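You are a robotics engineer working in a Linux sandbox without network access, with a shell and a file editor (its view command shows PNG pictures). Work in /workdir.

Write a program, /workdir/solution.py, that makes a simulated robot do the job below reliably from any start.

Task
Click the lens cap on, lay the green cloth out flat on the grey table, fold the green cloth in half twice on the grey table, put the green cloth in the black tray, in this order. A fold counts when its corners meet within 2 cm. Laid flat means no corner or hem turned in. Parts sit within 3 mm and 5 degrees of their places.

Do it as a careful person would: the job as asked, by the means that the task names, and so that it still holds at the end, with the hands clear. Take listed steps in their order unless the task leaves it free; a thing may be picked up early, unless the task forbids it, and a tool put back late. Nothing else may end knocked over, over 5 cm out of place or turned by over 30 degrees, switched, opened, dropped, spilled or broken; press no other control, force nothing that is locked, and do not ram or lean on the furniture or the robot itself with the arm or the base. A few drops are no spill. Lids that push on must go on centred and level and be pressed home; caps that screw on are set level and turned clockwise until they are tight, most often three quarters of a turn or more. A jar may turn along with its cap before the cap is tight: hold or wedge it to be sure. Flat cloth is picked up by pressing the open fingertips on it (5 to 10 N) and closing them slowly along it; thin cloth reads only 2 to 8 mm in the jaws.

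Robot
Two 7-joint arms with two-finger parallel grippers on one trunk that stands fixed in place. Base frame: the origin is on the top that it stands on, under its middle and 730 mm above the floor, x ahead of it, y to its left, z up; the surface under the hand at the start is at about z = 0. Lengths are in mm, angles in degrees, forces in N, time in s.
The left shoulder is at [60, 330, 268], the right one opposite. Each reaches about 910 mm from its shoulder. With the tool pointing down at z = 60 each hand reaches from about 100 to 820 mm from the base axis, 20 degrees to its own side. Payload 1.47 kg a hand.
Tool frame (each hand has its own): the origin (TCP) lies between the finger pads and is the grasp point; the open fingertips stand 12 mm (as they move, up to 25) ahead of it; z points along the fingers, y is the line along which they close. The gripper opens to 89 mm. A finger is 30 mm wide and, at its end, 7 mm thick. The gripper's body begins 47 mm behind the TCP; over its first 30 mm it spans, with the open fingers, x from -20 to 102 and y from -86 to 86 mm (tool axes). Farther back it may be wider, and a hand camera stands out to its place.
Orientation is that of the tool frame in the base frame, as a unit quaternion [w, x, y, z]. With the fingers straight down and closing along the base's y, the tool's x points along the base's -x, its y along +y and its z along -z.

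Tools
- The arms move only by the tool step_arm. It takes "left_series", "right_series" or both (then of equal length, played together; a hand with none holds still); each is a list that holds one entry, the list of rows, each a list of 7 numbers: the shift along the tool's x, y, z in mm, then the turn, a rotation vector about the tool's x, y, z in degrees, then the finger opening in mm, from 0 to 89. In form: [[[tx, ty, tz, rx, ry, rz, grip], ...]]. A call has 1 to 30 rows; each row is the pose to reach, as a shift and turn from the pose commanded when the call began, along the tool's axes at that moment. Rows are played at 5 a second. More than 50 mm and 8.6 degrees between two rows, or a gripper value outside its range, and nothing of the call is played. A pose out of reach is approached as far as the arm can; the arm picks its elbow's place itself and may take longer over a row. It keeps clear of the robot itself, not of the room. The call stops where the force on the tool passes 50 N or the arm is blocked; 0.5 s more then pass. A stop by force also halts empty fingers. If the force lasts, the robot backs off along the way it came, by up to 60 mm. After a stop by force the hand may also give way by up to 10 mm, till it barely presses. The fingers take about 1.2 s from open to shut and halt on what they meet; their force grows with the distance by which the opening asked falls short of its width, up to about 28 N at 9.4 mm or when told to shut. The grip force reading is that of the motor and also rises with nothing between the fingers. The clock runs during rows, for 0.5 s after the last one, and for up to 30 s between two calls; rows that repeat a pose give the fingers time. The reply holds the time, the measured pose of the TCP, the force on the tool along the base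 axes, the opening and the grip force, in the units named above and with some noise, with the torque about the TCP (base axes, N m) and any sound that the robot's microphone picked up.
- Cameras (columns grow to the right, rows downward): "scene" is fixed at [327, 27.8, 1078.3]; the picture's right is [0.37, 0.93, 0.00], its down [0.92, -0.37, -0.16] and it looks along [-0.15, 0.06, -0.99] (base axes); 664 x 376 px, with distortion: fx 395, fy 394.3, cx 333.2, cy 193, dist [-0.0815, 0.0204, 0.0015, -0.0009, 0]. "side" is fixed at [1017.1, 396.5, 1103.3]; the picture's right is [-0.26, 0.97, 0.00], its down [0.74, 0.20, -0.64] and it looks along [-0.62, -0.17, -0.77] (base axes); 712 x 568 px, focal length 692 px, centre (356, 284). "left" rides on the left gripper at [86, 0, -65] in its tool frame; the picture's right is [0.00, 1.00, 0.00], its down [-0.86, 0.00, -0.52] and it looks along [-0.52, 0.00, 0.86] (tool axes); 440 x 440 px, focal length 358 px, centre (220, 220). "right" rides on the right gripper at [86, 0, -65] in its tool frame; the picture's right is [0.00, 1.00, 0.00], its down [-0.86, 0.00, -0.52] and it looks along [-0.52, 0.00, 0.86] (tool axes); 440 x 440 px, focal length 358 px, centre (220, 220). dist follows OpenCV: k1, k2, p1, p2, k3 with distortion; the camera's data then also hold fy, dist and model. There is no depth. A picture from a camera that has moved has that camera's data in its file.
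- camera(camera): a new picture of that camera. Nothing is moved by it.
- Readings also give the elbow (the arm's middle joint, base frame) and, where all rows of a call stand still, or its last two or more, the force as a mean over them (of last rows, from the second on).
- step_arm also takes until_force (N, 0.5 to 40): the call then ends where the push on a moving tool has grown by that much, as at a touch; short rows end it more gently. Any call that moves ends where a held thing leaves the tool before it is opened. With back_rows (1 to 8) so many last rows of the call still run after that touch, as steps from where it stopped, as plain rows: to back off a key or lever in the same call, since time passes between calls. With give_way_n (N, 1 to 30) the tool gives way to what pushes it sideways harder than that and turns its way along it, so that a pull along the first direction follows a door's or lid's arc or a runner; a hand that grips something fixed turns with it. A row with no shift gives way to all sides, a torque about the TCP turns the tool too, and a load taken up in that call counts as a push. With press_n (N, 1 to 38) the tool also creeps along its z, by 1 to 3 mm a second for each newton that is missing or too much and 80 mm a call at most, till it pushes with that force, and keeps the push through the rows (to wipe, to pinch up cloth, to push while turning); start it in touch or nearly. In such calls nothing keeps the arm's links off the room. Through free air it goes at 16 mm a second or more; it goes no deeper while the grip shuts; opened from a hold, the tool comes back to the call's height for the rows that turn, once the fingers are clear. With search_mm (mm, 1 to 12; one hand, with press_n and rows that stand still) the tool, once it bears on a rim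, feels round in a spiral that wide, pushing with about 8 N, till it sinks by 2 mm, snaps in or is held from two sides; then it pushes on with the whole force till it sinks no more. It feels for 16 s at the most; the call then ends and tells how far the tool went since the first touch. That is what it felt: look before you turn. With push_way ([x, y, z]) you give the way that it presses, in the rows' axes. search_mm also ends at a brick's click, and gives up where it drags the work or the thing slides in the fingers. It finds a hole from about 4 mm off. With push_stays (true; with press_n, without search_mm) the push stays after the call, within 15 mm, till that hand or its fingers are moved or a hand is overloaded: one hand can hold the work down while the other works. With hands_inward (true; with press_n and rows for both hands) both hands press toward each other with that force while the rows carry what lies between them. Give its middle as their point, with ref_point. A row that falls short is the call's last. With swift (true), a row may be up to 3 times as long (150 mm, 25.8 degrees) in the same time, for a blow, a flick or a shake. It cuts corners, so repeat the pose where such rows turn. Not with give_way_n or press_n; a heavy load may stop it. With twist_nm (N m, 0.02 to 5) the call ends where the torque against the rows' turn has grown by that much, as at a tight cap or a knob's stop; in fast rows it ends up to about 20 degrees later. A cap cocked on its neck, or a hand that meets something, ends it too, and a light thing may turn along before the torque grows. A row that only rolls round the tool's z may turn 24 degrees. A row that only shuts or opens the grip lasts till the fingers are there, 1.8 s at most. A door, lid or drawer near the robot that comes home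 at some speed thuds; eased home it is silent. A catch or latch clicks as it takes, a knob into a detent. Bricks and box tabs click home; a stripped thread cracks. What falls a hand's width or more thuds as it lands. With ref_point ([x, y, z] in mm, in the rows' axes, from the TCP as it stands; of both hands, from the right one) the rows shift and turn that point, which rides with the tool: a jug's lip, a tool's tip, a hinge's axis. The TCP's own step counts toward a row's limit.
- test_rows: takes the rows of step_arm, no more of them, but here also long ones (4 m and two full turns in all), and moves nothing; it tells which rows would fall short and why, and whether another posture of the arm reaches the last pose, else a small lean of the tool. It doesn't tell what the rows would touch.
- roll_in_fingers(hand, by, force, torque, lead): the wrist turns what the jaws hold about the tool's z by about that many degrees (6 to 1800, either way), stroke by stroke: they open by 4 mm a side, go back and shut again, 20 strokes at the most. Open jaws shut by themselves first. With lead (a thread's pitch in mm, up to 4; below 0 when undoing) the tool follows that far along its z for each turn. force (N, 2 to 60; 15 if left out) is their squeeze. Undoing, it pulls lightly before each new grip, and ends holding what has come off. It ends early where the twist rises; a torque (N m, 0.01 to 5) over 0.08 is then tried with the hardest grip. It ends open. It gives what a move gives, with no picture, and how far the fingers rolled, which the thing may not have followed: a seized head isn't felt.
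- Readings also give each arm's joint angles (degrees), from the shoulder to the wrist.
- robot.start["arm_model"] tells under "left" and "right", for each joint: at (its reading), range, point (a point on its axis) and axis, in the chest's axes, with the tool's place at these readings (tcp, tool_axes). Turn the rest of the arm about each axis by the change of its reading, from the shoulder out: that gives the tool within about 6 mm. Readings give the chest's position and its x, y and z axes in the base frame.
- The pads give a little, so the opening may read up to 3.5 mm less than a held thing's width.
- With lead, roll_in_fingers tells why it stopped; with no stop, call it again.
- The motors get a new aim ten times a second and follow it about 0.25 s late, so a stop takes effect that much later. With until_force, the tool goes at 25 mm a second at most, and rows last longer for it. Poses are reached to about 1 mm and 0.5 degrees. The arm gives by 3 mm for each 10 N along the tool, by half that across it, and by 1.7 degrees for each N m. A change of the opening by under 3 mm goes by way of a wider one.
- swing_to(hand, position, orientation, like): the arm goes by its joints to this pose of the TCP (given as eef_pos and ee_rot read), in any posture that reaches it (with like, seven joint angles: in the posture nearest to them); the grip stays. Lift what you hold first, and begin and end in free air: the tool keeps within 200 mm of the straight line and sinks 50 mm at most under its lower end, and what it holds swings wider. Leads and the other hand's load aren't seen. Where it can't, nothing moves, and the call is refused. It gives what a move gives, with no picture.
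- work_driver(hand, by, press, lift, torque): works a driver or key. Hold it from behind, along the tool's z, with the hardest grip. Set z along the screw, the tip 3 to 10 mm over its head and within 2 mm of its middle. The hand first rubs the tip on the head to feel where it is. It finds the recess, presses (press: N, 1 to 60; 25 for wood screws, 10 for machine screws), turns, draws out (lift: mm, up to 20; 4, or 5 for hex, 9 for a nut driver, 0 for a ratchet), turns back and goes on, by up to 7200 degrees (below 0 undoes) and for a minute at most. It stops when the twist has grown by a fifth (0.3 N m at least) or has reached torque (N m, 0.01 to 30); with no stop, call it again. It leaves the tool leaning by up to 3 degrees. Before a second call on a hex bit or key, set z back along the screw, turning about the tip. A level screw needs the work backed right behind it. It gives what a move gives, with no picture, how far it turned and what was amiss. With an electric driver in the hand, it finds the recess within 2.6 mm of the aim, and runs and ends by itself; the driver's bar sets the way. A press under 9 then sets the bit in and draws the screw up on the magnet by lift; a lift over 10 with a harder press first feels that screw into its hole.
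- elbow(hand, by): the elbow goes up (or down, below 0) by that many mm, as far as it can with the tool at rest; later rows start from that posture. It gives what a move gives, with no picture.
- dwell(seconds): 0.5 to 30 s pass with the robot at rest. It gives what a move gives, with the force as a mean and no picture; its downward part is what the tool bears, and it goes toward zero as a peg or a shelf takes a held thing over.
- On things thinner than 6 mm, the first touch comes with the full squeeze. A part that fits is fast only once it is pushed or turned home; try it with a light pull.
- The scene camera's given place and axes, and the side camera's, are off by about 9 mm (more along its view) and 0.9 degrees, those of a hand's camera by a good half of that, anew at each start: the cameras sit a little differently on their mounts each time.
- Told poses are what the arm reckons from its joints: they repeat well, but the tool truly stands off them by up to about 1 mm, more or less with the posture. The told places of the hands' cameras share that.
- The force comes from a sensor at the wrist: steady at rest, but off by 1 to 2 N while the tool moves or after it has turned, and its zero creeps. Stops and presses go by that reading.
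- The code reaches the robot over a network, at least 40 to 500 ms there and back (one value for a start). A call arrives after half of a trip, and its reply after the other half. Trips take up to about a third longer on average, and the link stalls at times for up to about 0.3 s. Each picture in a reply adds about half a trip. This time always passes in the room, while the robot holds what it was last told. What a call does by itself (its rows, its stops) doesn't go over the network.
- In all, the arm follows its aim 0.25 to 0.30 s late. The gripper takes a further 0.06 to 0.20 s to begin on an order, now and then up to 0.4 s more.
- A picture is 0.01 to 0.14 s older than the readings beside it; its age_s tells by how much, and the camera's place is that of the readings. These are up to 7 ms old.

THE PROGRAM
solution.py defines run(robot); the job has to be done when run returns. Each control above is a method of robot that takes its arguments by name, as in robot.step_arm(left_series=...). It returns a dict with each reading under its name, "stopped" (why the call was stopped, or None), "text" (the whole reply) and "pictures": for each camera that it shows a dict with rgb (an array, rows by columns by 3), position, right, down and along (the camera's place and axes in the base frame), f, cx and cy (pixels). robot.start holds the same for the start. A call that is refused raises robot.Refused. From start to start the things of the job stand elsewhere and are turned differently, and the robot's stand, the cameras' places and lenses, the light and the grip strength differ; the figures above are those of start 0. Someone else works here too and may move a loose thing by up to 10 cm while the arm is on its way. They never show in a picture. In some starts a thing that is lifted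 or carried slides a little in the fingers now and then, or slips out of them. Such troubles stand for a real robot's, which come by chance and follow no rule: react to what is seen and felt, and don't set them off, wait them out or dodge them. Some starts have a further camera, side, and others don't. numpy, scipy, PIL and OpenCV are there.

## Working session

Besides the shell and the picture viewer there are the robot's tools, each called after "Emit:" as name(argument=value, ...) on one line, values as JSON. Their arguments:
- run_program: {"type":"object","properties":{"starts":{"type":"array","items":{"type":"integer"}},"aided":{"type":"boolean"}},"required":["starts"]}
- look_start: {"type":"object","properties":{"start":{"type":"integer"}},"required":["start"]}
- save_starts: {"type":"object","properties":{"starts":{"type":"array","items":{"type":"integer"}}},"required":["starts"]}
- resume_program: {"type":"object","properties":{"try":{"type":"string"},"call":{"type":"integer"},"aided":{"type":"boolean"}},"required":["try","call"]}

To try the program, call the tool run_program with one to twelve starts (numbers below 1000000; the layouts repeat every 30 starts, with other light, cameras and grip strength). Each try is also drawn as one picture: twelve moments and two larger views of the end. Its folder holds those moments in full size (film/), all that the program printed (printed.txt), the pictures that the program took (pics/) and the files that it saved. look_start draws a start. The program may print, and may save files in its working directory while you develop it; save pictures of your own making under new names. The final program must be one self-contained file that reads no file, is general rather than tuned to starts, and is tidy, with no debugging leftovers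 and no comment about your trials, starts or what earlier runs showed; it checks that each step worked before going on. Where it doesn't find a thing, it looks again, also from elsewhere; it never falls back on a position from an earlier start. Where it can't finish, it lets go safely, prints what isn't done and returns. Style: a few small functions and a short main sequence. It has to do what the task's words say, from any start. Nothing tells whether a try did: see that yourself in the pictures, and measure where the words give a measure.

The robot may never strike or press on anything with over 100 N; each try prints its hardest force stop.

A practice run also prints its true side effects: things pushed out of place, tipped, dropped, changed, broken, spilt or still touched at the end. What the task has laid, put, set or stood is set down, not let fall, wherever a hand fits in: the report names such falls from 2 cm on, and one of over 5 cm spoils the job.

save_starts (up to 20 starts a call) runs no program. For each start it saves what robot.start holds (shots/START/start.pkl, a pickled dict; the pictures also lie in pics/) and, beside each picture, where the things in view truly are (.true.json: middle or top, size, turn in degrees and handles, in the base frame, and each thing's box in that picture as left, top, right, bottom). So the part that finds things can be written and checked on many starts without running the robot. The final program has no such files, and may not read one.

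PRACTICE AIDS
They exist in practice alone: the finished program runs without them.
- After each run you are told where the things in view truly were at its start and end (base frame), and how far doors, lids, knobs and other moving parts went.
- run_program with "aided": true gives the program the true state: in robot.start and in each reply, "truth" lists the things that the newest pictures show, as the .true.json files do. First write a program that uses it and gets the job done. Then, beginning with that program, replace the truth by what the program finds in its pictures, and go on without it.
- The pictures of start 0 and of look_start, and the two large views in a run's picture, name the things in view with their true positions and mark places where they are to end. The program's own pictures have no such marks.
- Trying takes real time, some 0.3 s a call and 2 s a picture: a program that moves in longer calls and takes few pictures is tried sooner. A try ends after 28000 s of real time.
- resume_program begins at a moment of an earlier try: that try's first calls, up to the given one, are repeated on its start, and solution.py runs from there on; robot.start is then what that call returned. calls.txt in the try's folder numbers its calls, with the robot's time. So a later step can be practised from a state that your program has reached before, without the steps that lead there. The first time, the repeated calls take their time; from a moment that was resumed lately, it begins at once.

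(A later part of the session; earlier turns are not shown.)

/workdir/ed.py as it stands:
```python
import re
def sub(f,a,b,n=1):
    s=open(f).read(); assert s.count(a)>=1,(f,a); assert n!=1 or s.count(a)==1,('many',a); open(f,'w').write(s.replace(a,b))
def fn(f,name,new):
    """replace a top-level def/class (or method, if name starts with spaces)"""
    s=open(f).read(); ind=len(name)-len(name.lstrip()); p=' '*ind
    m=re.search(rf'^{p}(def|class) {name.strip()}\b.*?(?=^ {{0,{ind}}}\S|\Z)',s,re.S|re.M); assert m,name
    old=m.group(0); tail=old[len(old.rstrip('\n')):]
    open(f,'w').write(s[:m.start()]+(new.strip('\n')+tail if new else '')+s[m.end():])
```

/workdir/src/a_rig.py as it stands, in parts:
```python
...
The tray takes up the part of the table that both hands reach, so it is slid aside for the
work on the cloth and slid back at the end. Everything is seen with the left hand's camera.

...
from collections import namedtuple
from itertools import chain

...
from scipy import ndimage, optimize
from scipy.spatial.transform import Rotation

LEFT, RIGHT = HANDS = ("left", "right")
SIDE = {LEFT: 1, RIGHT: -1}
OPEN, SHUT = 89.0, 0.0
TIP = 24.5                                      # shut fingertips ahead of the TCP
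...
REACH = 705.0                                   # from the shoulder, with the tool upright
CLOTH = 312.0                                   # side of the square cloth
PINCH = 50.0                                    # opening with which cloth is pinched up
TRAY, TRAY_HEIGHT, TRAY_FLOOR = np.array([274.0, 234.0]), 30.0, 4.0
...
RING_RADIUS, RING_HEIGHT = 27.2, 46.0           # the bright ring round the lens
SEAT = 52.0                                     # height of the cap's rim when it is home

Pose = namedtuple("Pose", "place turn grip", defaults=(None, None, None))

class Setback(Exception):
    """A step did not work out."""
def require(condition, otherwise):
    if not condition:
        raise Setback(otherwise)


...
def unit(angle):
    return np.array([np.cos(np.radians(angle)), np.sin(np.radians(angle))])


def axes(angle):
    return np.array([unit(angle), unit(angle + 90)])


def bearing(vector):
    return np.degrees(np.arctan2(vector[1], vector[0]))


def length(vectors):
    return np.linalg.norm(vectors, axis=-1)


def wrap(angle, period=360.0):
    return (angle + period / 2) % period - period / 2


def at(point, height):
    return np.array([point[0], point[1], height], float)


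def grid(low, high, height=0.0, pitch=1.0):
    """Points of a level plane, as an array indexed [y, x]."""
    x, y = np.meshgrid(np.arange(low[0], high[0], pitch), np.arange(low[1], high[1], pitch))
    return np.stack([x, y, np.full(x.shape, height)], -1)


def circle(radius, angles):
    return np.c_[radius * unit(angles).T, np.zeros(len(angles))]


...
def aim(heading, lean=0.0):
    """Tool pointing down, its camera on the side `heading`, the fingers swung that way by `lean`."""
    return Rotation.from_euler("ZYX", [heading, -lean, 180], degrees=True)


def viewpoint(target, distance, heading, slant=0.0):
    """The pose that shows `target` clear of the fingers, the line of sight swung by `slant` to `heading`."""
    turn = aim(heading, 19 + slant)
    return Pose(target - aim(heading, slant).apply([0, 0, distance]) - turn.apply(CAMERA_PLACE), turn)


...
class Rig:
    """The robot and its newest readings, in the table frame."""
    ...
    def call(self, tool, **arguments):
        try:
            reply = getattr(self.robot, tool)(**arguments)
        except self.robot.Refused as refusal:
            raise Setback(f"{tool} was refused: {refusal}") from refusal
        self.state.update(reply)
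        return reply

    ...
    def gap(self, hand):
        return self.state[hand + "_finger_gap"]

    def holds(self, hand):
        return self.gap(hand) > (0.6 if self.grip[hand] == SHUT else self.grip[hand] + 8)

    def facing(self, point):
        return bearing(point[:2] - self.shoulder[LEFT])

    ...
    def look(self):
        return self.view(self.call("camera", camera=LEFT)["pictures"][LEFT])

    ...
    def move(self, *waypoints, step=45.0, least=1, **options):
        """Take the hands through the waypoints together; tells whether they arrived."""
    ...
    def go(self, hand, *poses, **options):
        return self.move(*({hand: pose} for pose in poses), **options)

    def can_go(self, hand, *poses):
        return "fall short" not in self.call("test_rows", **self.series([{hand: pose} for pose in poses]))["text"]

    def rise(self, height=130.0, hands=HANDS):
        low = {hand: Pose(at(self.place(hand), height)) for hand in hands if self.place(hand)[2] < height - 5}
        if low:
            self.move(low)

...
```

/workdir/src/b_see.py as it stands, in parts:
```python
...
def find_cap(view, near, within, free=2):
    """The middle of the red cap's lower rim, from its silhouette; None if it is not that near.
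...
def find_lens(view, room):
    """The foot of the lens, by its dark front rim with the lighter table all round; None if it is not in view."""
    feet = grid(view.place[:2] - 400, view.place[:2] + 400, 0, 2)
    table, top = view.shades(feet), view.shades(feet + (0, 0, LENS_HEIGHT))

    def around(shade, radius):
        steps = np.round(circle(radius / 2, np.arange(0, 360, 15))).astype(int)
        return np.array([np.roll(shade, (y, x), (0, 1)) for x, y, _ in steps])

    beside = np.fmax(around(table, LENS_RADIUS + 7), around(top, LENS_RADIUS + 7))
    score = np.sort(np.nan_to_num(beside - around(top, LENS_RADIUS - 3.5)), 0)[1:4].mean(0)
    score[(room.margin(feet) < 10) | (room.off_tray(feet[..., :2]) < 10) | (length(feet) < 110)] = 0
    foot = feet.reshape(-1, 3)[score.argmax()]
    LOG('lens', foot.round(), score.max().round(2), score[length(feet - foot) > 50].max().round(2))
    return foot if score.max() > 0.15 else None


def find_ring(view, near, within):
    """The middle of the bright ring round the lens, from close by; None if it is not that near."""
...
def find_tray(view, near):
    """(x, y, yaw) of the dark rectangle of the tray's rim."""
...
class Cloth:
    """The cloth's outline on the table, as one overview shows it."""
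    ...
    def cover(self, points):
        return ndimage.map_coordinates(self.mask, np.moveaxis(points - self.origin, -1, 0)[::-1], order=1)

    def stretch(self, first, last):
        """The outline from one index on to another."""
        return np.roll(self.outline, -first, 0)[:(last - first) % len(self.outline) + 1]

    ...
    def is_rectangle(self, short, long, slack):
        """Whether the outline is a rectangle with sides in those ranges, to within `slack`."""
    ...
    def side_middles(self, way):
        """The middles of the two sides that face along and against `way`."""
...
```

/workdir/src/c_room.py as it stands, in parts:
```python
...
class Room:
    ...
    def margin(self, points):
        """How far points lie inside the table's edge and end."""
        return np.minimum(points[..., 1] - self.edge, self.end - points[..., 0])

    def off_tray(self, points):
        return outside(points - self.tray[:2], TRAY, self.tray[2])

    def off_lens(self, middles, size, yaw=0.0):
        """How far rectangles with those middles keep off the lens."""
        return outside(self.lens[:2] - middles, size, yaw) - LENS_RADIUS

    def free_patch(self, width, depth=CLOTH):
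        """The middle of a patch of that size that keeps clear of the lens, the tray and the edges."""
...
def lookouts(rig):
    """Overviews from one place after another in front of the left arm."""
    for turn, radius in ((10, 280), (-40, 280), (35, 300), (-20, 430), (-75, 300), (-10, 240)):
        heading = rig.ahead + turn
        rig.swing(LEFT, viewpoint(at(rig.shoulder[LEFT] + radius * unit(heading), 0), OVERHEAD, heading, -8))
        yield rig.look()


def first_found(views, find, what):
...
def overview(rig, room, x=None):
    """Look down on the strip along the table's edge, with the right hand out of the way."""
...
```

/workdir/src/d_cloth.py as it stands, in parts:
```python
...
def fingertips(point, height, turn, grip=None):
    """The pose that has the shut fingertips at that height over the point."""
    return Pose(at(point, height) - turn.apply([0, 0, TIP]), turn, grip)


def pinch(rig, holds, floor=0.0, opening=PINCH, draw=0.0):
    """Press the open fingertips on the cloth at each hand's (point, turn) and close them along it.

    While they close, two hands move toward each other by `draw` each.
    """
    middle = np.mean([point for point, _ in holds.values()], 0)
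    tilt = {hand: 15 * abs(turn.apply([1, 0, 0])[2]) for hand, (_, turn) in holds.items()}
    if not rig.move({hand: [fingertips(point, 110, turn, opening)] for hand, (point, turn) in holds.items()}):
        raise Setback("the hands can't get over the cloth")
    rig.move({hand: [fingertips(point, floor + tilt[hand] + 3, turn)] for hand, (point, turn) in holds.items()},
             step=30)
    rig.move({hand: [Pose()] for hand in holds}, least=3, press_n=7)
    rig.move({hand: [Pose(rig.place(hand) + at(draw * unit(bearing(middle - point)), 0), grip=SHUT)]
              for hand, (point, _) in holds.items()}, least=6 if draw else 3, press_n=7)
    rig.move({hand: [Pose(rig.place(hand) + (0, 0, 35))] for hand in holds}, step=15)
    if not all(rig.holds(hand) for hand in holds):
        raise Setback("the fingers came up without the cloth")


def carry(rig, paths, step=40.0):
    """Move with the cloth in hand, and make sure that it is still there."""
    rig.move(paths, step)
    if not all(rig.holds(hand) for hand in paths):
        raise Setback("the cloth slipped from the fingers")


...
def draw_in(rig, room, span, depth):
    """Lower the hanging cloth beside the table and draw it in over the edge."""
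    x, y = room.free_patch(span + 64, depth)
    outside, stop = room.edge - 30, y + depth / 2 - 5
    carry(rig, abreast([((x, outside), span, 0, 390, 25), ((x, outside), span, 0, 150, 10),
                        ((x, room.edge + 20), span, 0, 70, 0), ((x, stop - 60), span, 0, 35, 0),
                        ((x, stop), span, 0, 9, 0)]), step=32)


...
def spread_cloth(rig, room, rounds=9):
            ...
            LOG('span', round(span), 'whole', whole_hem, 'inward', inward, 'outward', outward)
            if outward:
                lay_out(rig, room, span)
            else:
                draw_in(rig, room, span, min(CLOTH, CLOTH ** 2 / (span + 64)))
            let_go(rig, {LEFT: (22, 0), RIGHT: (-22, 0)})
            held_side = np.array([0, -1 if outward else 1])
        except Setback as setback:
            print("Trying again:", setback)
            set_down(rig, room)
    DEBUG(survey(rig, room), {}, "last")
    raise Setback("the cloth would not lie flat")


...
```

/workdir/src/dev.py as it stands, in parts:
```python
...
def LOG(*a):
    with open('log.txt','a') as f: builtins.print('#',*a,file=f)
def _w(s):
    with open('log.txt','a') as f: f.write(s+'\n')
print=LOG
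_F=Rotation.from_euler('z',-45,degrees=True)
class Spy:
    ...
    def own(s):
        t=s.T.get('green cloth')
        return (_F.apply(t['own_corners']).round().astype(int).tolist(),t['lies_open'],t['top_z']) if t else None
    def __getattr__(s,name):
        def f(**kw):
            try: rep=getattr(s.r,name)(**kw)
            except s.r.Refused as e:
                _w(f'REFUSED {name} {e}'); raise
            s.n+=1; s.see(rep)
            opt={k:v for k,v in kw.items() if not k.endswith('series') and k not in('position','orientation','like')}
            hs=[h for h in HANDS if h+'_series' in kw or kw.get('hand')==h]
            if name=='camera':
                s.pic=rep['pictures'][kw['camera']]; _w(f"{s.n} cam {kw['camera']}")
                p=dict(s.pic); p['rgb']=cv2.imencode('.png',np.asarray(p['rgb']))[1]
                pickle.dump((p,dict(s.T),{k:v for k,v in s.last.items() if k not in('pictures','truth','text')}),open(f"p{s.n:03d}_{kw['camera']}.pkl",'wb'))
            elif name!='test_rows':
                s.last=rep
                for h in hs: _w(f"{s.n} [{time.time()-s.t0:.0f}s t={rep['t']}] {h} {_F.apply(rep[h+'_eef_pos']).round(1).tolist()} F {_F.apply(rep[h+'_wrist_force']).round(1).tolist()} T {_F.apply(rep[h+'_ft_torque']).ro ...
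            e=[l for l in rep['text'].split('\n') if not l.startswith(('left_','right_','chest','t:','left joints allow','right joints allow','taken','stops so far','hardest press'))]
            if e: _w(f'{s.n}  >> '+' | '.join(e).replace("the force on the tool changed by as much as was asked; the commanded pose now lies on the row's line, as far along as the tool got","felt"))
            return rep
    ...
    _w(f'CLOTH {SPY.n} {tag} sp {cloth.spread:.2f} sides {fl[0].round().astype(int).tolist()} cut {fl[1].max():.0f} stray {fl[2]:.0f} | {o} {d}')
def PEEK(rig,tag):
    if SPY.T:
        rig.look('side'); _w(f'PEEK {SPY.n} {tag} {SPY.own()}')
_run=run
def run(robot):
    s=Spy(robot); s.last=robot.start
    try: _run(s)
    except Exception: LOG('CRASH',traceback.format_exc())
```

```bash
cd /workdir; sed -i 's/return foot if score.max() > 0.15 else None/return foot if score.max() > 0.28 else None/' src/b_see.py
sed -i 's/^from scipy.spatial.transform import Rotation/from scipy.spatial.transform import Rotation, Slerp/; s/return bearing(point\[:2\] - self.shoulder\[LEFT\])/return self.ahead + wrap(bearing(point[:2] - self.shoulder[LEFT]) - self.ahead)/' src/a_rig.py
cat > src/d_cap.py <<'E'
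# ---------------------------------------------------------------- the lens cap

def go_round(rig, pose):
    """Take the left hand to a pose in an arc round its shoulder."""
    shoulder = rig.shoulder[LEFT]
    ends = [(length(place[:2] - shoulder), rig.facing(place), place[2], t)
            for t, place in enumerate((rig.place(LEFT), pose.place))]
    turn = Slerp([0, 1], Rotation.concatenate([rig.turn(LEFT), pose.turn]))
    require(rig.go(LEFT, *(Pose(at(shoulder + radius * unit(angle), height), turn(t), pose.grip)
                           for radius, angle, height, t in np.linspace(*ends, 7)[1:])), "the left hand is held up")


def close_look(rig, target):
    go_round(rig, viewpoint(target, 200, rig.facing(target), -52))
    return rig.look()


def on_cap(foot, heading, lean):
    """The pose that has a cap, standing at `foot`, between the fingertips."""
    turn = aim(heading, lean)
    return Pose(foot + at(-8 * unit(heading), 9) - turn.apply([0, 0, 21.5]), turn)


def locate_lens(rig, room):
    def find(view):
        foot = find_lens(view, room)
        return None if foot is None else find_ring(close_look(rig, at(foot, RING_HEIGHT)), foot, 25)

    rig.rise(170, [LEFT])
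    room.lens = first_found(lookouts(rig), find, "the lens")


def locate_cap(rig):
    def find(view):
        foot = find_cap(view, at(view.place, 0), 700)
        return None if foot is None else find_cap(close_look(rig, at(foot, 16)), foot, 25)

    return first_found(lookouts(rig), find, "the cap")


def take_cap(rig, room, cap, lean):
    """Pick the cap up, from the side that leaves the hand the most room."""
    def room_for_hand(heading):
        return min(room.off_lens(cap[:2] + 45 * unit(heading), (140, 140), heading),
                   max(room.off_tray(cap[:2] + 110 * unit(heading)) - 10, 0), 20) - abs(heading - rig.facing(cap)) / 4

    headings = sorted(rig.facing(cap) + np.arange(-75, 76, 15), key=room_for_hand, reverse=True)
    grasps = (on_cap(cap, heading, lean)._replace(grip=74) for heading in headings)
    grasp = next((pose for pose in grasps if rig.can_go(LEFT, pose)), None)
    require(grasp is not None, "the cap is out of reach")
    above = grasp._replace(place=grasp.place + (0, 0, HOVER))
    go_round(rig, above)
    require(find_cap(rig.look(), cap, 12) is not None, "the cap has been moved")
    rig.go(LEFT, grasp, step=25)
    rig.go(LEFT, Pose(grip=40))
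    rig.go(LEFT, Pose(above.place), step=25)
    require(abs(rig.gap(LEFT) - 54) < 4, "the cap is not in the fingers")


def centre_cap(rig, room):
    """Bring the held cap just over the lens, both seen in the same picture; tells whether they are apart."""
    for _ in range(5):
        view = rig.look()
        cap = find_cap(view, rig.place(LEFT) - (0, 0, 28), 30, free=3)
        ring = find_ring(view, room.lens, 20)
        LOG('centre', cap, ring)
        require(cap is not None and ring is not None, "the cap and the lens are not both in sight")
        offset = ring + (0, 0, SEAT - RING_HEIGHT + 11) - cap
        if length(offset[:2]) < 1.5 and offset[2] > 8:
            return False
        if length(offset[:2]) < 0.6:
            return True
        rig.go(LEFT, Pose(rig.place(LEFT) + offset), least=2)
    raise Setback("the cap won't line up with the lens")


def press_cap_home(rig, room, lean):
    """Set the held cap on the lens and press until it clicks, or proves fast when lifted."""
    go_round(rig, on_cap(at(room.lens, HOVER), rig.facing(room.lens), lean))
    down = rig.turn(LEFT).inv().apply([0, 0, -1]).tolist()
    for _ in range(3):
        apart = centre_cap(rig, room)
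        for push in ({"press_n": 6}, {"press_n": 20}, {"press_n": 34}, {"press_n": 34, "search_mm": 3}):
            rig.go(LEFT, Pose(), least=4, push_way=down, **push)
            if not apart or "heard: snap" in rig.state["text"]:
                return
        rig.go(LEFT, Pose(rig.place(LEFT) + (0, 0, 12)), least=3)
    raise Setback("the cap won't click")


def cap_lens(rig, room):
    locate_lens(rig, room)
    if not rig.holds(LEFT):
        cap = locate_cap(rig)
        nearest = length(np.array([cap[:2], room.lens[:2]]) - rig.shoulder[LEFT]).min()
        take_cap(rig, room, cap, np.interp(nearest, (100, 140), (-33, -25)))    # the wrist needs the room
    press_cap_home(rig, room, -rig.turn(LEFT).as_euler("ZYX", degrees=True)[1])
    rig.go(LEFT, Pose(), Pose(grip=74), least=2)
    rig.rise(140, [LEFT])
    view = close_look(rig, at(room.lens, RING_HEIGHT))
    LOG('capped', find_cap(view, at(room.lens, SEAT), 30), find_ring(view, room.lens, 20), SPY.T.get('lens cap'), SPY.T.get('camera lens'))
    require(find_cap(view, at(room.lens, SEAT), 15) is not None, "the cap didn't stay on the lens")


E
rm src/d_cloth.py
cat > src/e_cloth.py <<'E'
# ---------------------------------------------------------------- handling the cloth

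class Hold(namedtuple("Hold", "middle line span stance")):
    """A level line with a hand at each end, the left one ahead; `stance` is each hand's turn from the line."""

    def poses(self, height, middle=None, roll=0.0, grip=None):
        """The poses that have the fingertips on the line, taken to that height and middle."""
        middle = self.middle if middle is None else np.array(middle)
        frame = Rotation.from_euler("ZX", [self.line, roll], degrees=True)
        return {hand: Pose(at(middle + SIDE[hand] * self.span / 2 * unit(self.line), height)
                           - (frame * turn).apply([0, 0, TIP]), frame * turn, grip)
                for hand, turn in self.stance.items()}


def hold_between(left, right, stance):
    return Hold((left + right) / 2, bearing(left - right), length(left - right), stance)


def shifted(rig, hold, shift, grip=None):
    return {hand: Pose(rig.place(hand) + shift, grip=grip) for hand in hold.stance}


def press_on(rig, hold, roll=0.0):
    """Press the open fingertips on the cloth."""
    require(rig.move(hold.poses(110, roll=roll, grip=PINCH)), "the hands can't get over the cloth")
    rig.move(hold.poses(10, roll=roll), step=30)
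    require(not rig.state["stopped"], "the hands met something over the cloth")
    rig.move(shifted(rig, hold, 0), least=5, press_n=7)


def carry(rig, *waypoints, step=36.0):
    """Move with the cloth in hand, and make sure that it is still there."""
    rig.move(*waypoints, step=step)
    require(not rig.state["stopped"] and all(map(rig.holds, waypoints[0])), "the cloth is not in the fingers")


def pinch(rig, hold, sweep=6.0, roll=0.0):
    """Close the pressed fingertips slowly along the cloth, while the hands go across their line by `sweep`."""
    press_on(rig, hold, roll)
    rig.move(shifted(rig, hold, at(sweep * unit(hold.line + 90), 0), SHUT), least=12, press_n=7)
    rig.move(shifted(rig, hold, 0), least=2, press_n=3)
    carry(rig, shifted(rig, hold, (0, 0, 35)), step=15)


def lay(rig, hold, end, way, hang, low):
    """Lay the cloth that hangs that far below the fingertips down along `way`, ending low over `end`."""
    start = end - (hang - low + 40) * unit(way)
    carry(rig, hold.poses(hang + 60, start), hold.poses(hang + 20, start))
    PEEK(rig, 'hung')
    carry(rig, hold.poses(hang - 12, start + 45 * unit(way)), hold.poses(low, end), step=26)


def smooth_out(rig, hold, end, way):
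    """Undo the pinch: back up to tip the free hem forward, then spread the fingers as they press and draw on."""
    rig.move(hold.poses(3, end - 18 * unit(way)), least=3)
    rig.move(shifted(rig, hold, 0), least=2, press_n=7)
    rig.move(shifted(rig, hold, at(30 * unit(way), 0), 60), shifted(rig, hold, at(55 * unit(way), 0)),
             least=6, press_n=7)
    rig.rise()


def lay_diagonally(rig, room, hand):
    """Lay the cloth that hangs from one hand down across the free part of the table."""
    middle = room.free_patch(CLOTH)
    end, way = (middle + (110, 95), 39) if hand == LEFT else (middle + (-60, 130), 90)
    hold = Hold(end, way - 90, 0, {hand: aim(0)})
    carry(rig, hold.poses(330, rig.place(hand)[:2]))
    lay(rig, hold, end, way, 368 if hand == LEFT else 260, 22)
    smooth_out(rig, hold, end, way)


def lift_taut(rig, room, hold):
    """Pinch the cloth up with both hands, and draw it taut in the air along the table; gives the new hold."""
    pinch(rig, hold)
    station = room.free_patch(CLOTH) - (0, 30)
    carry(rig, *(hold._replace(line=(1 - t) * hold.line).poses(110 + 240 * t ** 0.5, (1 - t) * hold.middle + t * station)
                 for t in np.linspace(0.1, 1, 5)))
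    hold = hold._replace(middle=station, line=0)
    rig.move(hold._replace(span=min(hold.span + 130, 400)).poses(350), until_force=2)
    tips = [rig.place(hand) + rig.turn(hand).apply([0, 0, TIP]) for hand in HANDS]
    LOG('span', round(hold.span), round(length(tips[0] - tips[1])))
    return hold._replace(span=length(tips[0] - tips[1]) - 5)


def draw_in(rig, room, hold):
    """Lower the hanging cloth beside the table and draw it in over the edge."""
    depth = min(CLOTH, CLOTH ** 2 / (hold.span + 24))
    x, y = room.free_patch(hold.span + 24, depth)
    beside, end = (x, room.edge - 30), np.array([x, y + depth / 2 - 68])
    carry(rig, hold.poses(370, beside, -25), hold.poses(150, beside, -10))
    carry(rig, hold.poses(70, (x, room.edge + 20)), hold.poses(22, end), step=30)
    smooth_out(rig, hold, end, 90)


def lay_outward(rig, room, hold):
    """Lay the cloth that hangs by one side down toward the table's edge."""
    end = room.free_patch(CLOTH) - (0, CLOTH / 2 - 68)
    lay(rig, hold, end, -90, CLOTH - 60, 22)
    smooth_out(rig, hold, end, -90)


def comb(rig, room, hold):
    """Slide the cloth out by its far side until the near side hangs down and falls open, and slide it back."""
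    press_on(rig, hold)
    x, y = room.free_patch(CLOTH)
    height = rig.place(RIGHT)[2] - TIP
    for middle in ((x, room.edge + 150), (x, y + CLOTH / 2 - 36)):
        rig.move(hold._replace(line=0).poses(height, middle), step=14, press_n=7)
        PEEK(rig, 'comb')


def set_down(rig, room):
    """After a setback: lay down what the hands still hold of the cloth, and open them."""
    holding = [hand for hand in HANDS if rig.holds(hand) and rig.place(hand)[2] > 70][:1]
    rig.move({hand: Pose(grip=36) for hand in HANDS if hand not in holding})
    rig.rise()
    if holding == [LEFT]:
        rig.go(RIGHT, rig.rest)
    elif holding:
        rig.go(LEFT, Pose(at(rig.shoulder[LEFT] + (400, -100), 300), aim(0)))
    for hand in holding:
        lay_diagonally(rig, room, hand)


# ---------------------------------------------------------------- spreading the cloth

def pinch_point(cloth, room, near, line):
    """The point closest to `near` where both fingertips, closing across `line`, land on cloth that lies firm."""
    points = near + grid((-90, -90), (91, 91), 0, 2)[..., :2].reshape(-1, 2)
    points = points[(cloth.cover(points) > 0.5) & (room.off_lens(points, (40, 134), line) > 2)]
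    for offset in (-PINCH / 2 - 11, -PINCH / 2, 0, PINCH / 2, PINCH / 2 + 11):
        tip = points[:, None] + np.c_[np.linspace(-14, 14, 15), np.full(15, offset)] @ axes(line)
        firm = (room.margin(tip) > -5) | (room.off_tray(tip) < 0)
        points = points[((cloth.cover(tip) * firm).mean(1) > 0.85) & (abs(room.off_tray(tip) + 5).min(1) > 14)]
    return points[np.argmin(length(points - near))] if len(points) else None


def hold_at_ends(rig, cloth, room, start, end):
    """The hold by both ends of a stretch of the outline; None if the hands can't take it."""
    line = wrap(bearing(end - start) - 35, 180) + 35
    right, left = (pinch_point(cloth, room, place, line) for place in sorted((start, end), key=unit(line).dot))
    if left is None or right is None or length(right - rig.shoulder[RIGHT]) > REACH:
        return None
    if line < min(80, rig.facing(left) + 155):
        turn, least_span, least_reach = aim(0), 170, 235
    else:
        turn, least_span, least_reach = aim(-180, -8), 240, 200
    hold = hold_between(left, right, {LEFT: turn, RIGHT: aim(0)})
    return hold if hold.span > least_span and least_reach < length(left - rig.shoulder[LEFT]) < REACH else None


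def hems(cloth, held_side):
    """(merit, start, end) of the stretches of the outline that look like a free hem, best first."""
    choices = []
    for first, last in permutations(cloth.bends, 2):
        points = cloth.stretch(first, last)
        chord = points[-1] - points[0]
        share, outward = length(chord) / CLOTH, unit(bearing(chord) - 90)
        if 0.68 < share < 1.08:
            worse, better = sorted([cloth.bends[first], cloth.bends[last]])
            bow = abs((points - points[0]) @ outward).max()
            merit = np.interp(share, (0.68, 0.92, 0.97), (0.68, 0.92, 1.2 + cloth.spread)) + better + 0.6 * worse
            choices.append((merit - bow / 35 - 0.7 * (outward @ held_side > 0.8), points[0], points[-1]))
    return sorted(choices, key=lambda choice: -choice[0])


def corner_hold(rig, cloth, room, held_side, random):
    """The left hand's hold on what looks most like a free corner."""
    def merit(index):
        arm = cloth.outline[index] - cloth.middle
        return cloth.bends[index] + (length(arm) - 0.5 * arm @ held_side) / 300 + random.uniform(0, 0.15)

    for index in sorted(cloth.bends, key=merit, reverse=True):
        corner = cloth.outline[index]
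        inward = cloth.outline[length(cloth.outline - corner) < 70].mean(0) - corner
        line = rig.facing(corner) + wrap(bearing(inward) + 90 - rig.facing(corner), 180)
        point = pinch_point(cloth, room, corner, line)
        if point is not None and 235 < length(point - rig.shoulder[LEFT]) < REACH:
            return Hold(point, line, 0, {LEFT: aim(0)})
    raise Setback("the cloth offers no hold")


def spread_once(rig, room, cloth, moves, random):
    """Take the cloth by a hem, or else by a corner, and lay it down anew; gives the name of the move."""
    held_side = np.array({"corner": unit(39), "in": (0, 1), "out": (0, -1)}.get(moves[-1], (0, 0)))
    least = 0.6 if moves[-3:] == ["corner"] * 3 else 1.1
    rolled_up = moves[-1] == "in" and cloth.spread < 0.34
    free = room.off_tray(cloth.middle) > 40 and not rolled_up and moves[-4:] != ["in"] * 4
    for merit, start, end in hems(cloth, held_side)[:12]:
        hold = hold_at_ends(rig, cloth, room, start, end) if free and merit > least else None
        if hold is None:
            continue
        near_side = (end - start) @ unit(hold.line) > 0
        far_side = not near_side and abs(hold.line) < 20 and length(end - start) > 0.96 * CLOTH
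        DEBUG(cloth, hold, f"hem {merit:.2f} {length(end - start):.0f}")
        if far_side and cloth.spread > 0.75 and moves[-1] != "comb":
            comb(rig, room, hold)
            return "comb"
        if near_side and cloth.spread > 0.6:
            lay_outward(rig, room, lift_taut(rig, room, hold))
            return "out"
        draw_in(rig, room, lift_taut(rig, room, hold))
        return "in"
    hold = corner_hold(rig, cloth, room, held_side, random)
    DEBUG(cloth, hold, "corner")
    pinch(rig, hold)
    lay_diagonally(rig, room, LEFT)
    return "corner"


def spread_cloth(rig, room):
    """Work on the cloth until it lies flat as a whole square; gives its outline."""
    random, moves = np.random.default_rng(0), [None]
    for _ in range(ROUNDS):
        cloth = first_found((overview(rig, room, x) for x in (None, 250)), Cloth, "the cloth")
        whole = (0.96 * CLOTH, 1.05 * CLOTH)
        if cloth.spread > 0.95 and cloth.is_rectangle(whole, whole, 9):
            DEBUG(cloth, None, "flat")
            return cloth
        try:
            moves.append(spread_once(rig, room, cloth, moves, random))
        except Setback as setback:
            print("Trying again:", setback)
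            moves.append(None)
            set_down(rig, room)
    DEBUG(Cloth(overview(rig, room)), None, "last")
    raise Setback("the cloth won't lie flat")


# ---------------------------------------------------------------- folding the cloth and putting it away

SIDE_BY_SIDE = {LEFT: aim(0), RIGHT: aim(0)}
LEANING_APART = {LEFT: aim(-180, 8), RIGHT: aim(-180, -22)}     # lets the fingertips come close together


def lay_folded(rig, hold, crease, way, floor=0.0):
    """Lift the cloth by its pinched crease until it hangs, and lay it down along `way`, crease last."""
    hang = CLOTH / 2 - PINCH / 2 + floor
    carry(rig, hold.poses(hang + 60), step=22)
    hold = hold._replace(line=(way + 90) % 180)
    lay(rig, hold, crease - 45 * unit(way), way, hang, floor + 16)
    carry(rig, hold.poses(floor + 10, crease - 28 * unit(way)), step=10)
    PEEK(rig, 'laid')
    rig.move(hold.poses(floor + 10, crease, grip=36), least=4)
    rig.rise()


def fold_twice(rig, room, cloth):
    """Fold by pinching up both ends of the fold line, so that the halves hang down together."""
    left, right = cloth.side_middles(0)
    inset = 9 * unit(bearing(left - right))
    hold = hold_between(left - inset, right + inset, SIDE_BY_SIDE)
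    pinch(rig, hold)
    lay_folded(rig, hold, np.array([room.end - 215, room.edge + 25]), -90)
    cloth = Cloth(overview(rig, room), 5)
    DEBUG(cloth, None, "fold1")
    CHECK(cloth.is_rectangle((145, 168), (300, 326), 10), "the first fold is not even")

    far, near = cloth.side_middles(90)
    inset = 23 * unit(bearing(far - near))
    hold = hold_between(far - inset, near + inset, LEANING_APART)
    pinch(rig, hold)
    lay_folded(rig, hold, np.array([room.end - 160, room.edge + 105]), 0)
    cloth = Cloth(overview(rig, room), 8)
    DEBUG(cloth, None, "fold2")
    CHECK(cloth.is_rectangle((145, 172), (145, 172), 12), "the second fold is not even")
    return cloth


def put_in_tray(rig, room, cloth):
    """Scoop the last crease up against a finger that pins the layers, and lay the cloth in the tray."""
    room.tray = find_tray(overview(rig, room, 300), room.tray)
    crease, hems_side = cloth.side_middles(0)
    way = bearing(crease - hems_side)
    bite, sweep, roll = [(12, 22, 7), (2, 22, 7), (12, 3, 7)][VARIANT % 3]
    LOG('variant', VARIANT % 3)
    hold = Hold(crease - bite * unit(way), way + 90, 112, LEANING_APART)
    pinch(rig, hold, sweep=sweep, roll=roll)
    PEEK(rig, 'pinched')
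    lay_folded(rig, hold, room.tray[:2] - (CLOTH / 4 + 10, 0), 180, TRAY_FLOOR)
    cloth = Cloth(overview(rig, room, 250), 12)
    DEBUG(cloth, None, "tray")
    CHECK(cloth.is_rectangle((145, 172), (145, 172), 12) and room.off_tray(cloth.outline).max() < 0,
          "the cloth doesn't lie neatly in the tray")


E
cat > src/f_main.py <<'E'
# ---------------------------------------------------------------- the job

def persist(tries, step, rig, *arguments, recover=None):
    """Do a step, and after a setback do it again."""
    for remaining in range(tries - 1, -1, -1):
        try:
            return step(rig, *arguments)
        except Setback as setback:
            if not remaining:
                raise
            print("Trying again:", setback)
            if recover:
                recover(rig, *arguments)


def fold_and_put_away(rig, room):
    put_in_tray(rig, room, fold_twice(rig, room, spread_cloth(rig, room)))


def let_go(rig):
    """Lower what the hands hold until it rests, open them and lift them clear."""
    for hand in filter(rig.holds, HANDS):
        rig.go(hand, Pose(at(rig.place(hand), 30)), until_force=5)
        rig.go(hand, Pose(grip=rig.gap(hand) + 25))
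    rig.rise(170)


def run(robot):
    rig = Rig(robot)
    to_do = ["click the cap on", "spread the cloth, fold it and put it in the tray", "slide the tray back"]
    try:
        room = persist(3, explore, rig)
        persist(5, cap_lens, rig, room)
        to_do.pop(0)
        persist(3, park_tray, rig, room, recover=set_down)
        if CLOTH_TOO: persist(TRIES, fold_and_put_away, rig, room, recover=set_down)
        to_do.pop(0)
        persist(3, return_tray, rig, room, recover=set_down)
    except Setback as setback:
        print(f"Gave up, as {setback}. Not done: {'; '.join(to_do)}.")
        let_go(rig)
E
cat > /tmp/e.py <<'E'
import sys; sys.path.insert(0,'/workdir')
from ed import *
D='src/dev.py'
fn(D,'DEBUG','''
def DEBUG(cloth,hold,tag):
    o=SPY.own()
    im=np.nan_to_num(cloth.image)[...,::-1].astype(np.uint8).copy()
    P=lambda p: tuple(np.round(np.array(p[:2])-cloth.origin).astype(int).tolist())
    if hold:
        for h,p in hold.poses(0).items():
            c=(p.place+p.turn.apply([0,0,TIP]))[:2]
            for k in(-28,28): cv2.line(im,P(c+(-15,k)@axes(hold.line)),P(c+(15,k)@axes(hold.line)),(255,0,0) if h==LEFT else (0,0,255),3)
    d=''
    if o:
        for c in o[0]: cv2.circle(im,P(c),6,(0,255,255),1)
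        c=np.array(o[0],float)
        if tag.startswith(('fold','tray')): d=np.sort([length(c[i]-c[j]) for i in range(4) for j in range(i)]).round().astype(int).tolist()
    im=im[::-1][100:620].copy()
    cv2.putText(im,f'{SPY.n} {tag} {cloth.spread:.2f}',(60,im.shape[0]-12),0,1.2,(0,255,255),2)
    cv2.imwrite(f'd{SPY.n:03d}.jpg',im)
    _w(f'CLOTH {SPY.n} t={SPY.last["t"]:.0f} {tag} sp {cloth.spread:.2f} | {o} {d}')
''')
fn(D,'PEEK','''
def PEEK(rig,tag):
    if SPY.T and PEEKS:
        rig.call('camera',camera='side' if 'side' in SPY.start['pictures'] else 'scene'); _w(f'PEEK {SPY.n} {tag} {SPY.own()}')
def CHECK(ok,why):
    if not ok: LOG('CHECK FAILS',why)
''')
sub(D,"    s=Spy(robot); s.last=robot.start","    global VARIANT\n    s=Spy(robot); s.last=robot.start; VARIANT=int(abs(robot.start['right_eef_pos'][2])*10)")
sub(D,"""tolist()} {opt or ''}")""","""tolist()} E {_F.apply(rep[h+'_elbow']).round().astype(int).tolist()} {opt or ''}")""")
sub(D,"('position','orientation','like')","('position','orientation','like','push_way')")
sub('src/a_rig.py','import chain','import chain, permutations')
sub('src/a_rig.py',"when it is home\n","when it is home\nHOVER = 70.0                                    # and when it is carried\n")
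E
python3 /tmp/e.py
cat > mk.sh <<'E'
#!/bin/bash
# mk.sh "ROUNDS=9; ..."  : practice build
cat src/[a-f]_*.py src/dev.py > solution.py
echo >> solution.py; echo "ROUNDS=9; TRIES=1; PEEKS=True; CLOTH_TOO=True" >> solution.py; echo "$1" >> solution.py
python3 -c "import solution"
E
chmod +x mk.sh; sed -i '1s|.*|#!/usr/bin/env bash|' mk.sh; bash mk.sh "CLOTH_TOO=False"; grep -h heard runs/013_*/log.txt | cut -c1-160 | head -5
```

```text
27  >> heard: snap
27  >> heard: snap
27  >> heard: snap
27  >> heard: snap
25  >> heard: snap
```

Emit:
run_program(starts=[0,2,3,6,7,11,14,15,16,22,24,25], aided=true)

```text
start 0: the program ran to its end; ended at 96 s after 55 calls; force stops 0; side effects: none; picture: runs/014_start0/film.png
truly, at the start (base frame, mm): camera lens middle [180.0, 265.0, 30.0], turned -104.0 degrees; lens cap middle [254.0, 322.0, 8.0], turned -72.0 degrees; green cloth middle [444.0, 239.0, 26.0], its own corners [[374.0, 211.0, 5.0], [444.0, 259.0, 5.0], [586.0, 252.0, 34.0], [368.0, 276.0, 5.0]], 26% lying open; grey table top [-7.0, 35.0, 0.0], turned 45.0 degrees; cloth tray top [439.0, 202.0, 4.0], turned 44.0 degrees; black tray middle [439.0, 202.0, 15.0], turned 44.0 degrees
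truly, at the end (base frame, mm): camera lens middle [181.0, 265.0, 30.0], turned -103.0 degrees; lens cap middle [181.0, 265.0, 60.0], turned -112.0 degrees; green cloth middle [442.0, 240.0, 25.0], its own corners [[372.0, 212.0, 5.0], [442.0, 258.0, 5.0], [583.0, 252.0, 33.0], [365.0, 278.0, 5.0]], 26% lying open; grey table top [-7.0, 35.0, 0.0], turned 45.0 degrees; cloth tray top [437.0, 203.0, 4.0], turned 44.0 degrees

start 2: the program ran to its end; ended at 86 s after 55 calls; force stops 0; side effects: none; picture: runs/014_start2/film.png
truly, at the start (base frame, mm): camera lens middle [137.0, 234.0, 30.0], turned 94.0 degrees; lens cap middle [374.0, 422.0, 8.0], turned -143.0 degrees; green cloth middle [446.0, 238.0, 25.0], its own corners [[374.0, 218.0, 5.0], [443.0, 260.0, 5.0], [595.0, 261.0, 5.0], [385.0, 235.0, 5.0]], 25% lying open; cloth tray top [472.0, 227.0, 4.0], turned 45.0 degrees; black tray middle [472.0, 227.0, 15.0], turned 45.0 degrees
truly, at the end (base frame, mm): camera lens middle [138.0, 233.0, 30.0], turned 94.0 degrees; lens cap middle [138.0, 233.0, 60.0], turned 154.0 degrees; green cloth middle [440.0, 239.0, 24.0], its own corners [[369.0, 218.0, 5.0], [437.0, 261.0, 5.0], [589.0, 263.0, 5.0], [376.0, 238.0, 5.0]], 25% lying open; cloth tray top [466.0, 228.0, 4.0], turned 46.0 degrees

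start 3: the program ran to its end; ended at 111 s after 74 calls; force stops 0; side effects: none; picture: runs/014_start3/film.png
truly, at the start (base frame, mm): camera lens middle [186.0, 83.0, 30.0], turned -47.0 degrees; lens cap middle [314.0, 503.0, 8.0], turned -145.0 degrees; green cloth middle [449.0, 235.0, 25.0], its own corners [[372.0, 208.0, 5.0], [446.0, 255.0, 5.0], [590.0, 257.0, 29.0], [398.0, 262.0, 5.0]], 22% lying open; grey table top [-7.0, 35.0, 0.0], turned 45.0 degrees; cloth tray top [438.0, 199.0, 4.0], turned 44.0 degrees; black tray middle [438.0, 199.0, 15.0], turned 44.0 degrees
truly, at the end (base frame, mm): camera lens middle [186.0, 83.0, 30.0], turned -47.0 degrees; lens cap middle [186.0, 83.0, 60.0], turned 107.0 degrees; green cloth middle [444.0, 234.0, 25.0], its own corners [[369.0, 205.0, 5.0], [442.0, 253.0, 5.0], [586.0, 263.0, 27.0], [389.0, 268.0, 5.0]], 22% lying open; grey table top [-7.0, 35.0, 0.0], turned 45.0 degrees; cloth tray top [434.0, 198.0, 4.0], turned 45.0 degrees

start 6: the program ran to its end; ended at 83 s after 55 calls; force stops 0; side effects: none; picture: runs/014_start6/film.png
truly, at the start (base frame, mm): camera lens middle [110.0, 231.0, 30.0], turned -78.0 degrees; lens cap middle [231.0, 375.0, 8.0], turned 38.0 degrees; green cloth middle [444.0, 234.0, 26.0], its own corners [[376.0, 218.0, 5.0], [449.0, 249.0, 5.0], [574.0, 266.0, 1.0], [382.0, 270.0, 5.0]], 21% lying open; grey table top [-7.0, 35.0, 0.0], turned 45.0 degrees; cloth tray top [415.0, 177.0, 4.0], turned 42.0 degrees; black tray middle [415.0, 177.0, 15.0], turned 42.0 degrees
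truly, at the end (base frame, mm): camera lens middle [111.0, 230.0, 30.0], turned -79.0 degrees; lens cap middle [111.0, 230.0, 60.0], turned -36.0 degrees; green cloth middle [441.0, 233.0, 24.0], its own corners [[375.0, 215.0, 5.0], [447.0, 246.0, 5.0], [566.0, 267.0, 1.0], [378.0, 272.0, 5.0]], 22% lying open; grey table top [-7.0, 35.0, 0.0], turned 45.0 degrees; cloth tray top [413.0, 176.0, 4.0], turned 42.0 degrees

start 7: the program ran to its end; ended at 184 s after 133 calls; force stops 0; side effects: lens cap is still touched; picture: runs/014_start7/film.png
truly, at the start (base frame, mm): camera lens middle [171.0, 305.0, 30.0], turned -41.0 degrees; lens cap middle [273.0, 527.0, 8.0], turned 51.0 degrees; green cloth middle [458.0, 231.0, 25.0], its own corners [[367.0, 200.0, 5.0], [463.0, 249.0, 5.0], [588.0, 288.0, 1.0], [487.0, 166.0, 5.0]], 24% lying open; grey table top [-7.0, 35.0, 0.0], turned 45.0 degrees; cloth tray top [386.0, 167.0, 4.0], turned 42.0 degrees
truly, at the end (base frame, mm): camera lens middle [168.0, 301.0, 30.0], turned -46.0 degrees; lens cap middle [163.0, 304.0, 81.0], turned -6.0 degrees; green cloth middle [458.0, 231.0, 25.0], its own corners [[367.0, 200.0, 5.0], [463.0, 249.0, 5.0], [588.0, 288.0, 1.0], [487.0, 166.0, 5.0]], 24% lying open; grey table top [-7.0, 35.0, 0.0], turned 45.0 degrees; cloth tray top [386.0, 167.0, 4.0], turned 42.0 degrees; black tray middle [386.0, 167.0, 15.0], turned 42.0 degrees

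start 11: the program ran to its end; ended at 82 s after 53 calls; force stops 0; side effects: none; picture: runs/014_start11/film.png
truly, at the start (base frame, mm): camera lens middle [366.0, 466.0, 30.0], turned 75.0 degrees; lens cap middle [228.0, 355.0, 8.0], turned 101.0 degrees; green cloth middle [441.0, 233.0, 25.0], its own corners [[374.0, 208.0, 5.0], [456.0, 243.0, 5.0], [574.0, 253.0, 1.0], [365.0, 272.0, 5.0]], 21% lying open; grey table top [-7.0, 35.0, 0.0], turned 45.0 degrees; cloth tray top [421.0, 170.0, 4.0], turned 40.0 degrees; black tray middle [421.0, 170.0, 15.0], turned 40.0 degrees
truly, at the end (base frame, mm): camera lens middle [367.0, 466.0, 30.0], turned 75.0 degrees; lens cap middle [367.0, 466.0, 60.0], turned 131.0 degrees; green cloth middle [441.0, 231.0, 24.0], its own corners [[372.0, 205.0, 5.0], [456.0, 241.0, 5.0], [570.0, 255.0, 1.0], [365.0, 273.0, 5.0]], 22% lying open; grey table top [-7.0, 35.0, 0.0], turned 45.0 degrees; cloth tray top [422.0, 169.0, 4.0], turned 41.0 degrees

start 14: the program ran to its end; ended at 85 s after 55 calls; force stops 0; side effects: none; picture: runs/014_start14/film.png
truly, at the start (base frame, mm): camera lens middle [156.0, 454.0, 30.0], turned -100.0 degrees; lens cap middle [158.0, 231.0, 8.0], turned -129.0 degrees; green cloth middle [445.0, 239.0, 25.0], its own corners [[376.0, 218.0, 5.0], [442.0, 260.0, 5.0], [581.0, 233.0, 21.0], [364.0, 297.0, 5.0]], 26% lying open; grey table top [-7.0, 35.0, 0.0], turned 45.0 degrees; cloth tray top [430.0, 210.0, 4.0], turned 36.0 degrees; black tray middle [430.0, 210.0, 15.0], turned 36.0 degrees
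truly, at the end (base frame, mm): camera lens middle [157.0, 454.0, 30.0], turned -100.0 degrees; lens cap middle [157.0, 454.0, 60.0], turned -30.0 degrees; green cloth middle [439.0, 240.0, 24.0], its own corners [[373.0, 219.0, 5.0], [436.0, 260.0, 5.0], [575.0, 234.0, 18.0], [357.0, 297.0, 5.0]], 27% lying open; grey table top [-7.0, 35.0, 0.0], turned 45.0 degrees; cloth tray top [426.0, 212.0, 4.0], turned 37.0 degrees

start 15: the program ran to its end; ended at 174 s after 107 calls; force stops 0; side effects: spare lens on the floor; spare lens was dropped, not set down; pressed on window with the arm or base; picture: runs/014_start15/film.png
truly, at the start (base frame, mm): camera lens middle [49.0, 194.0, 30.0], turned -86.0 degrees; lens cap middle [240.0, 444.0, 8.0], turned 15.0 degrees; green cloth middle [452.0, 233.0, 29.0], its own corners [[370.0, 206.0, 5.0], [444.0, 262.0, 5.0], [595.0, 292.0, 1.0], [387.0, 235.0, 58.0]], 20% lying open; grey table top [-7.0, 35.0, 0.0], turned 45.0 degrees; cloth tray top [343.0, 182.0, 4.0], turned 51.0 degrees; black tray middle [343.0, 182.0, 15.0], turned 51.0 degrees
truly, at the end (base frame, mm): camera lens middle [578.0, 719.0, -700.0], turned 140.0 degrees; lens cap middle [239.0, 335.0, 10.0], turned -114.0 degrees; green cloth middle [452.0, 233.0, 29.0], its own corners [[370.0, 206.0, 5.0], [444.0, 262.0, 5.0], [595.0, 292.0, 1.0], [387.0, 235.0, 58.0]], 20% lying open; grey table top [-7.0, 35.0, 0.0], turned 45.0 degrees; cloth tray top [343.0, 182.0, 4.0], turned 51.0 degrees; black tray middle [343.0, 182.0, 15.0], turned 51.0 degrees

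start 16: the program ran to its end; ended at 93 s after 55 calls; force stops 0; side effects: none; picture: runs/014_start16/film.png
truly, at the start (base frame, mm): camera lens middle [134.0, 242.0, 30.0], turned 44.0 degrees; lens cap middle [268.0, 334.0, 8.0], turned -137.0 degrees; green cloth middle [451.0, 240.0, 28.0], its own corners [[375.0, 196.0, 5.0], [453.0, 254.0, 1.0], [594.0, 292.0, 1.0], [394.0, 300.0, 14.0]], 22% lying open; grey table top [-7.0, 35.0, 0.0], turned 45.0 degrees; cloth tray top [365.0, 126.0, 4.0], turned 46.0 degrees; black tray middle [365.0, 126.0, 15.0], turned 46.0 degrees
truly, at the end (base frame, mm): camera lens middle [135.0, 242.0, 30.0], turned 44.0 degrees; lens cap middle [135.0, 242.0, 60.0], turned 174.0 degrees; green cloth middle [457.0, 230.0, 24.0], its own corners [[374.0, 195.0, 5.0], [461.0, 233.0, 1.0], [599.0, 291.0, 1.0], [392.0, 301.0, 14.0]], 25% lying open; grey table top [-7.0, 35.0, 0.0], turned 45.0 degrees; cloth tray top [362.0, 124.0, 4.0], turned 46.0 degrees

start 22: the program ran to its end; ended at 123 s after 90 calls; force stops 0; side effects: none; picture: runs/014_start22/film.png
truly, at the start (base frame, mm): camera lens middle [215.0, 178.0, 30.0], turned 135.0 degrees; lens cap middle [258.0, 295.0, 8.0], turned 179.0 degrees; green cloth middle [442.0, 238.0, 25.0], its own corners [[377.0, 218.0, 5.0], [453.0, 249.0, 5.0], [590.0, 275.0, 10.0], [368.0, 252.0, 5.0]], 26% lying open; grey table top [-7.0, 35.0, 0.0], turned 45.0 degrees; cloth tray top [454.0, 224.0, 4.0], turned 45.0 degrees; black tray middle [454.0, 224.0, 15.0], turned 45.0 degrees
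truly, at the end (base frame, mm): camera lens middle [214.0, 179.0, 30.0], turned 135.0 degrees; lens cap middle [214.0, 179.0, 60.0], turned 111.0 degrees; green cloth middle [437.0, 238.0, 22.0], its own corners [[375.0, 217.0, 5.0], [450.0, 247.0, 5.0], [587.0, 275.0, 10.0], [358.0, 257.0, 5.0]], 26% lying open; grey table top [-7.0, 35.0, 0.0], turned 45.0 degrees; cloth tray top [451.0, 223.0, 4.0], turned 46.0 degrees

start 24: the program ran to its end; ended at 81 s after 55 calls; force stops 0; side effects: none; picture: runs/014_start24/film.png
truly, at the start (base frame, mm): camera lens middle [191.0, 210.0, 30.0], turned -158.0 degrees; lens cap middle [259.0, 287.0, 8.0], turned -47.0 degrees; green cloth middle [445.0, 235.0, 26.0], its own corners [[373.0, 209.0, 5.0], [441.0, 260.0, 5.0], [582.0, 275.0, 1.0], [383.0, 246.0, 8.0]], 20% lying open; grey table top [-7.0, 35.0, 0.0], turned 45.0 degrees; cloth tray top [438.0, 167.0, 4.0], turned 44.0 degrees; black tray middle [438.0, 167.0, 15.0], turned 44.0 degrees
truly, at the end (base frame, mm): camera lens middle [192.0, 209.0, 30.0], turned -158.0 degrees; lens cap middle [192.0, 209.0, 60.0], turned -108.0 degrees; green cloth middle [441.0, 235.0, 26.0], its own corners [[368.0, 207.0, 5.0], [438.0, 258.0, 5.0], [576.0, 283.0, 1.0], [374.0, 252.0, 6.0]], 21% lying open; grey table top [-7.0, 35.0, 0.0], turned 45.0 degrees; cloth tray top [434.0, 168.0, 4.0], turned 45.0 degrees

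start 25: the program ran to its end; ended at 102 s after 55 calls; force stops 0; side effects: none; picture: runs/014_start25/film.png
truly, at the start (base frame, mm): camera lens middle [147.0, 192.0, 30.0], turned -52.0 degrees; lens cap middle [243.0, 460.0, 8.0], turned 150.0 degrees; green cloth middle [447.0, 243.0, 23.0], its own corners [[376.0, 218.0, 5.0], [460.0, 253.0, 5.0], [592.0, 284.0, 32.0], [372.0, 281.0, 5.0]], 26% lying open; grey table top [-7.0, 35.0, 0.0], turned 45.0 degrees; cloth tray top [410.0, 279.0, 4.0], turned 49.0 degrees; black tray middle [410.0, 279.0, 15.0], turned 49.0 degrees
truly, at the end (base frame, mm): camera lens middle [148.0, 191.0, 30.0], turned -51.0 degrees; lens cap middle [148.0, 191.0, 60.0], turned 57.0 degrees; green cloth middle [448.0, 247.0, 21.0], its own corners [[379.0, 222.0, 5.0], [461.0, 258.0, 5.0], [592.0, 289.0, 33.0], [372.0, 285.0, 5.0]], 26% lying open; grey table top [-7.0, 35.0, 0.0], turned 45.0 degrees; cloth tray top [410.0, 284.0, 4.0], turned 49.0 degrees
```

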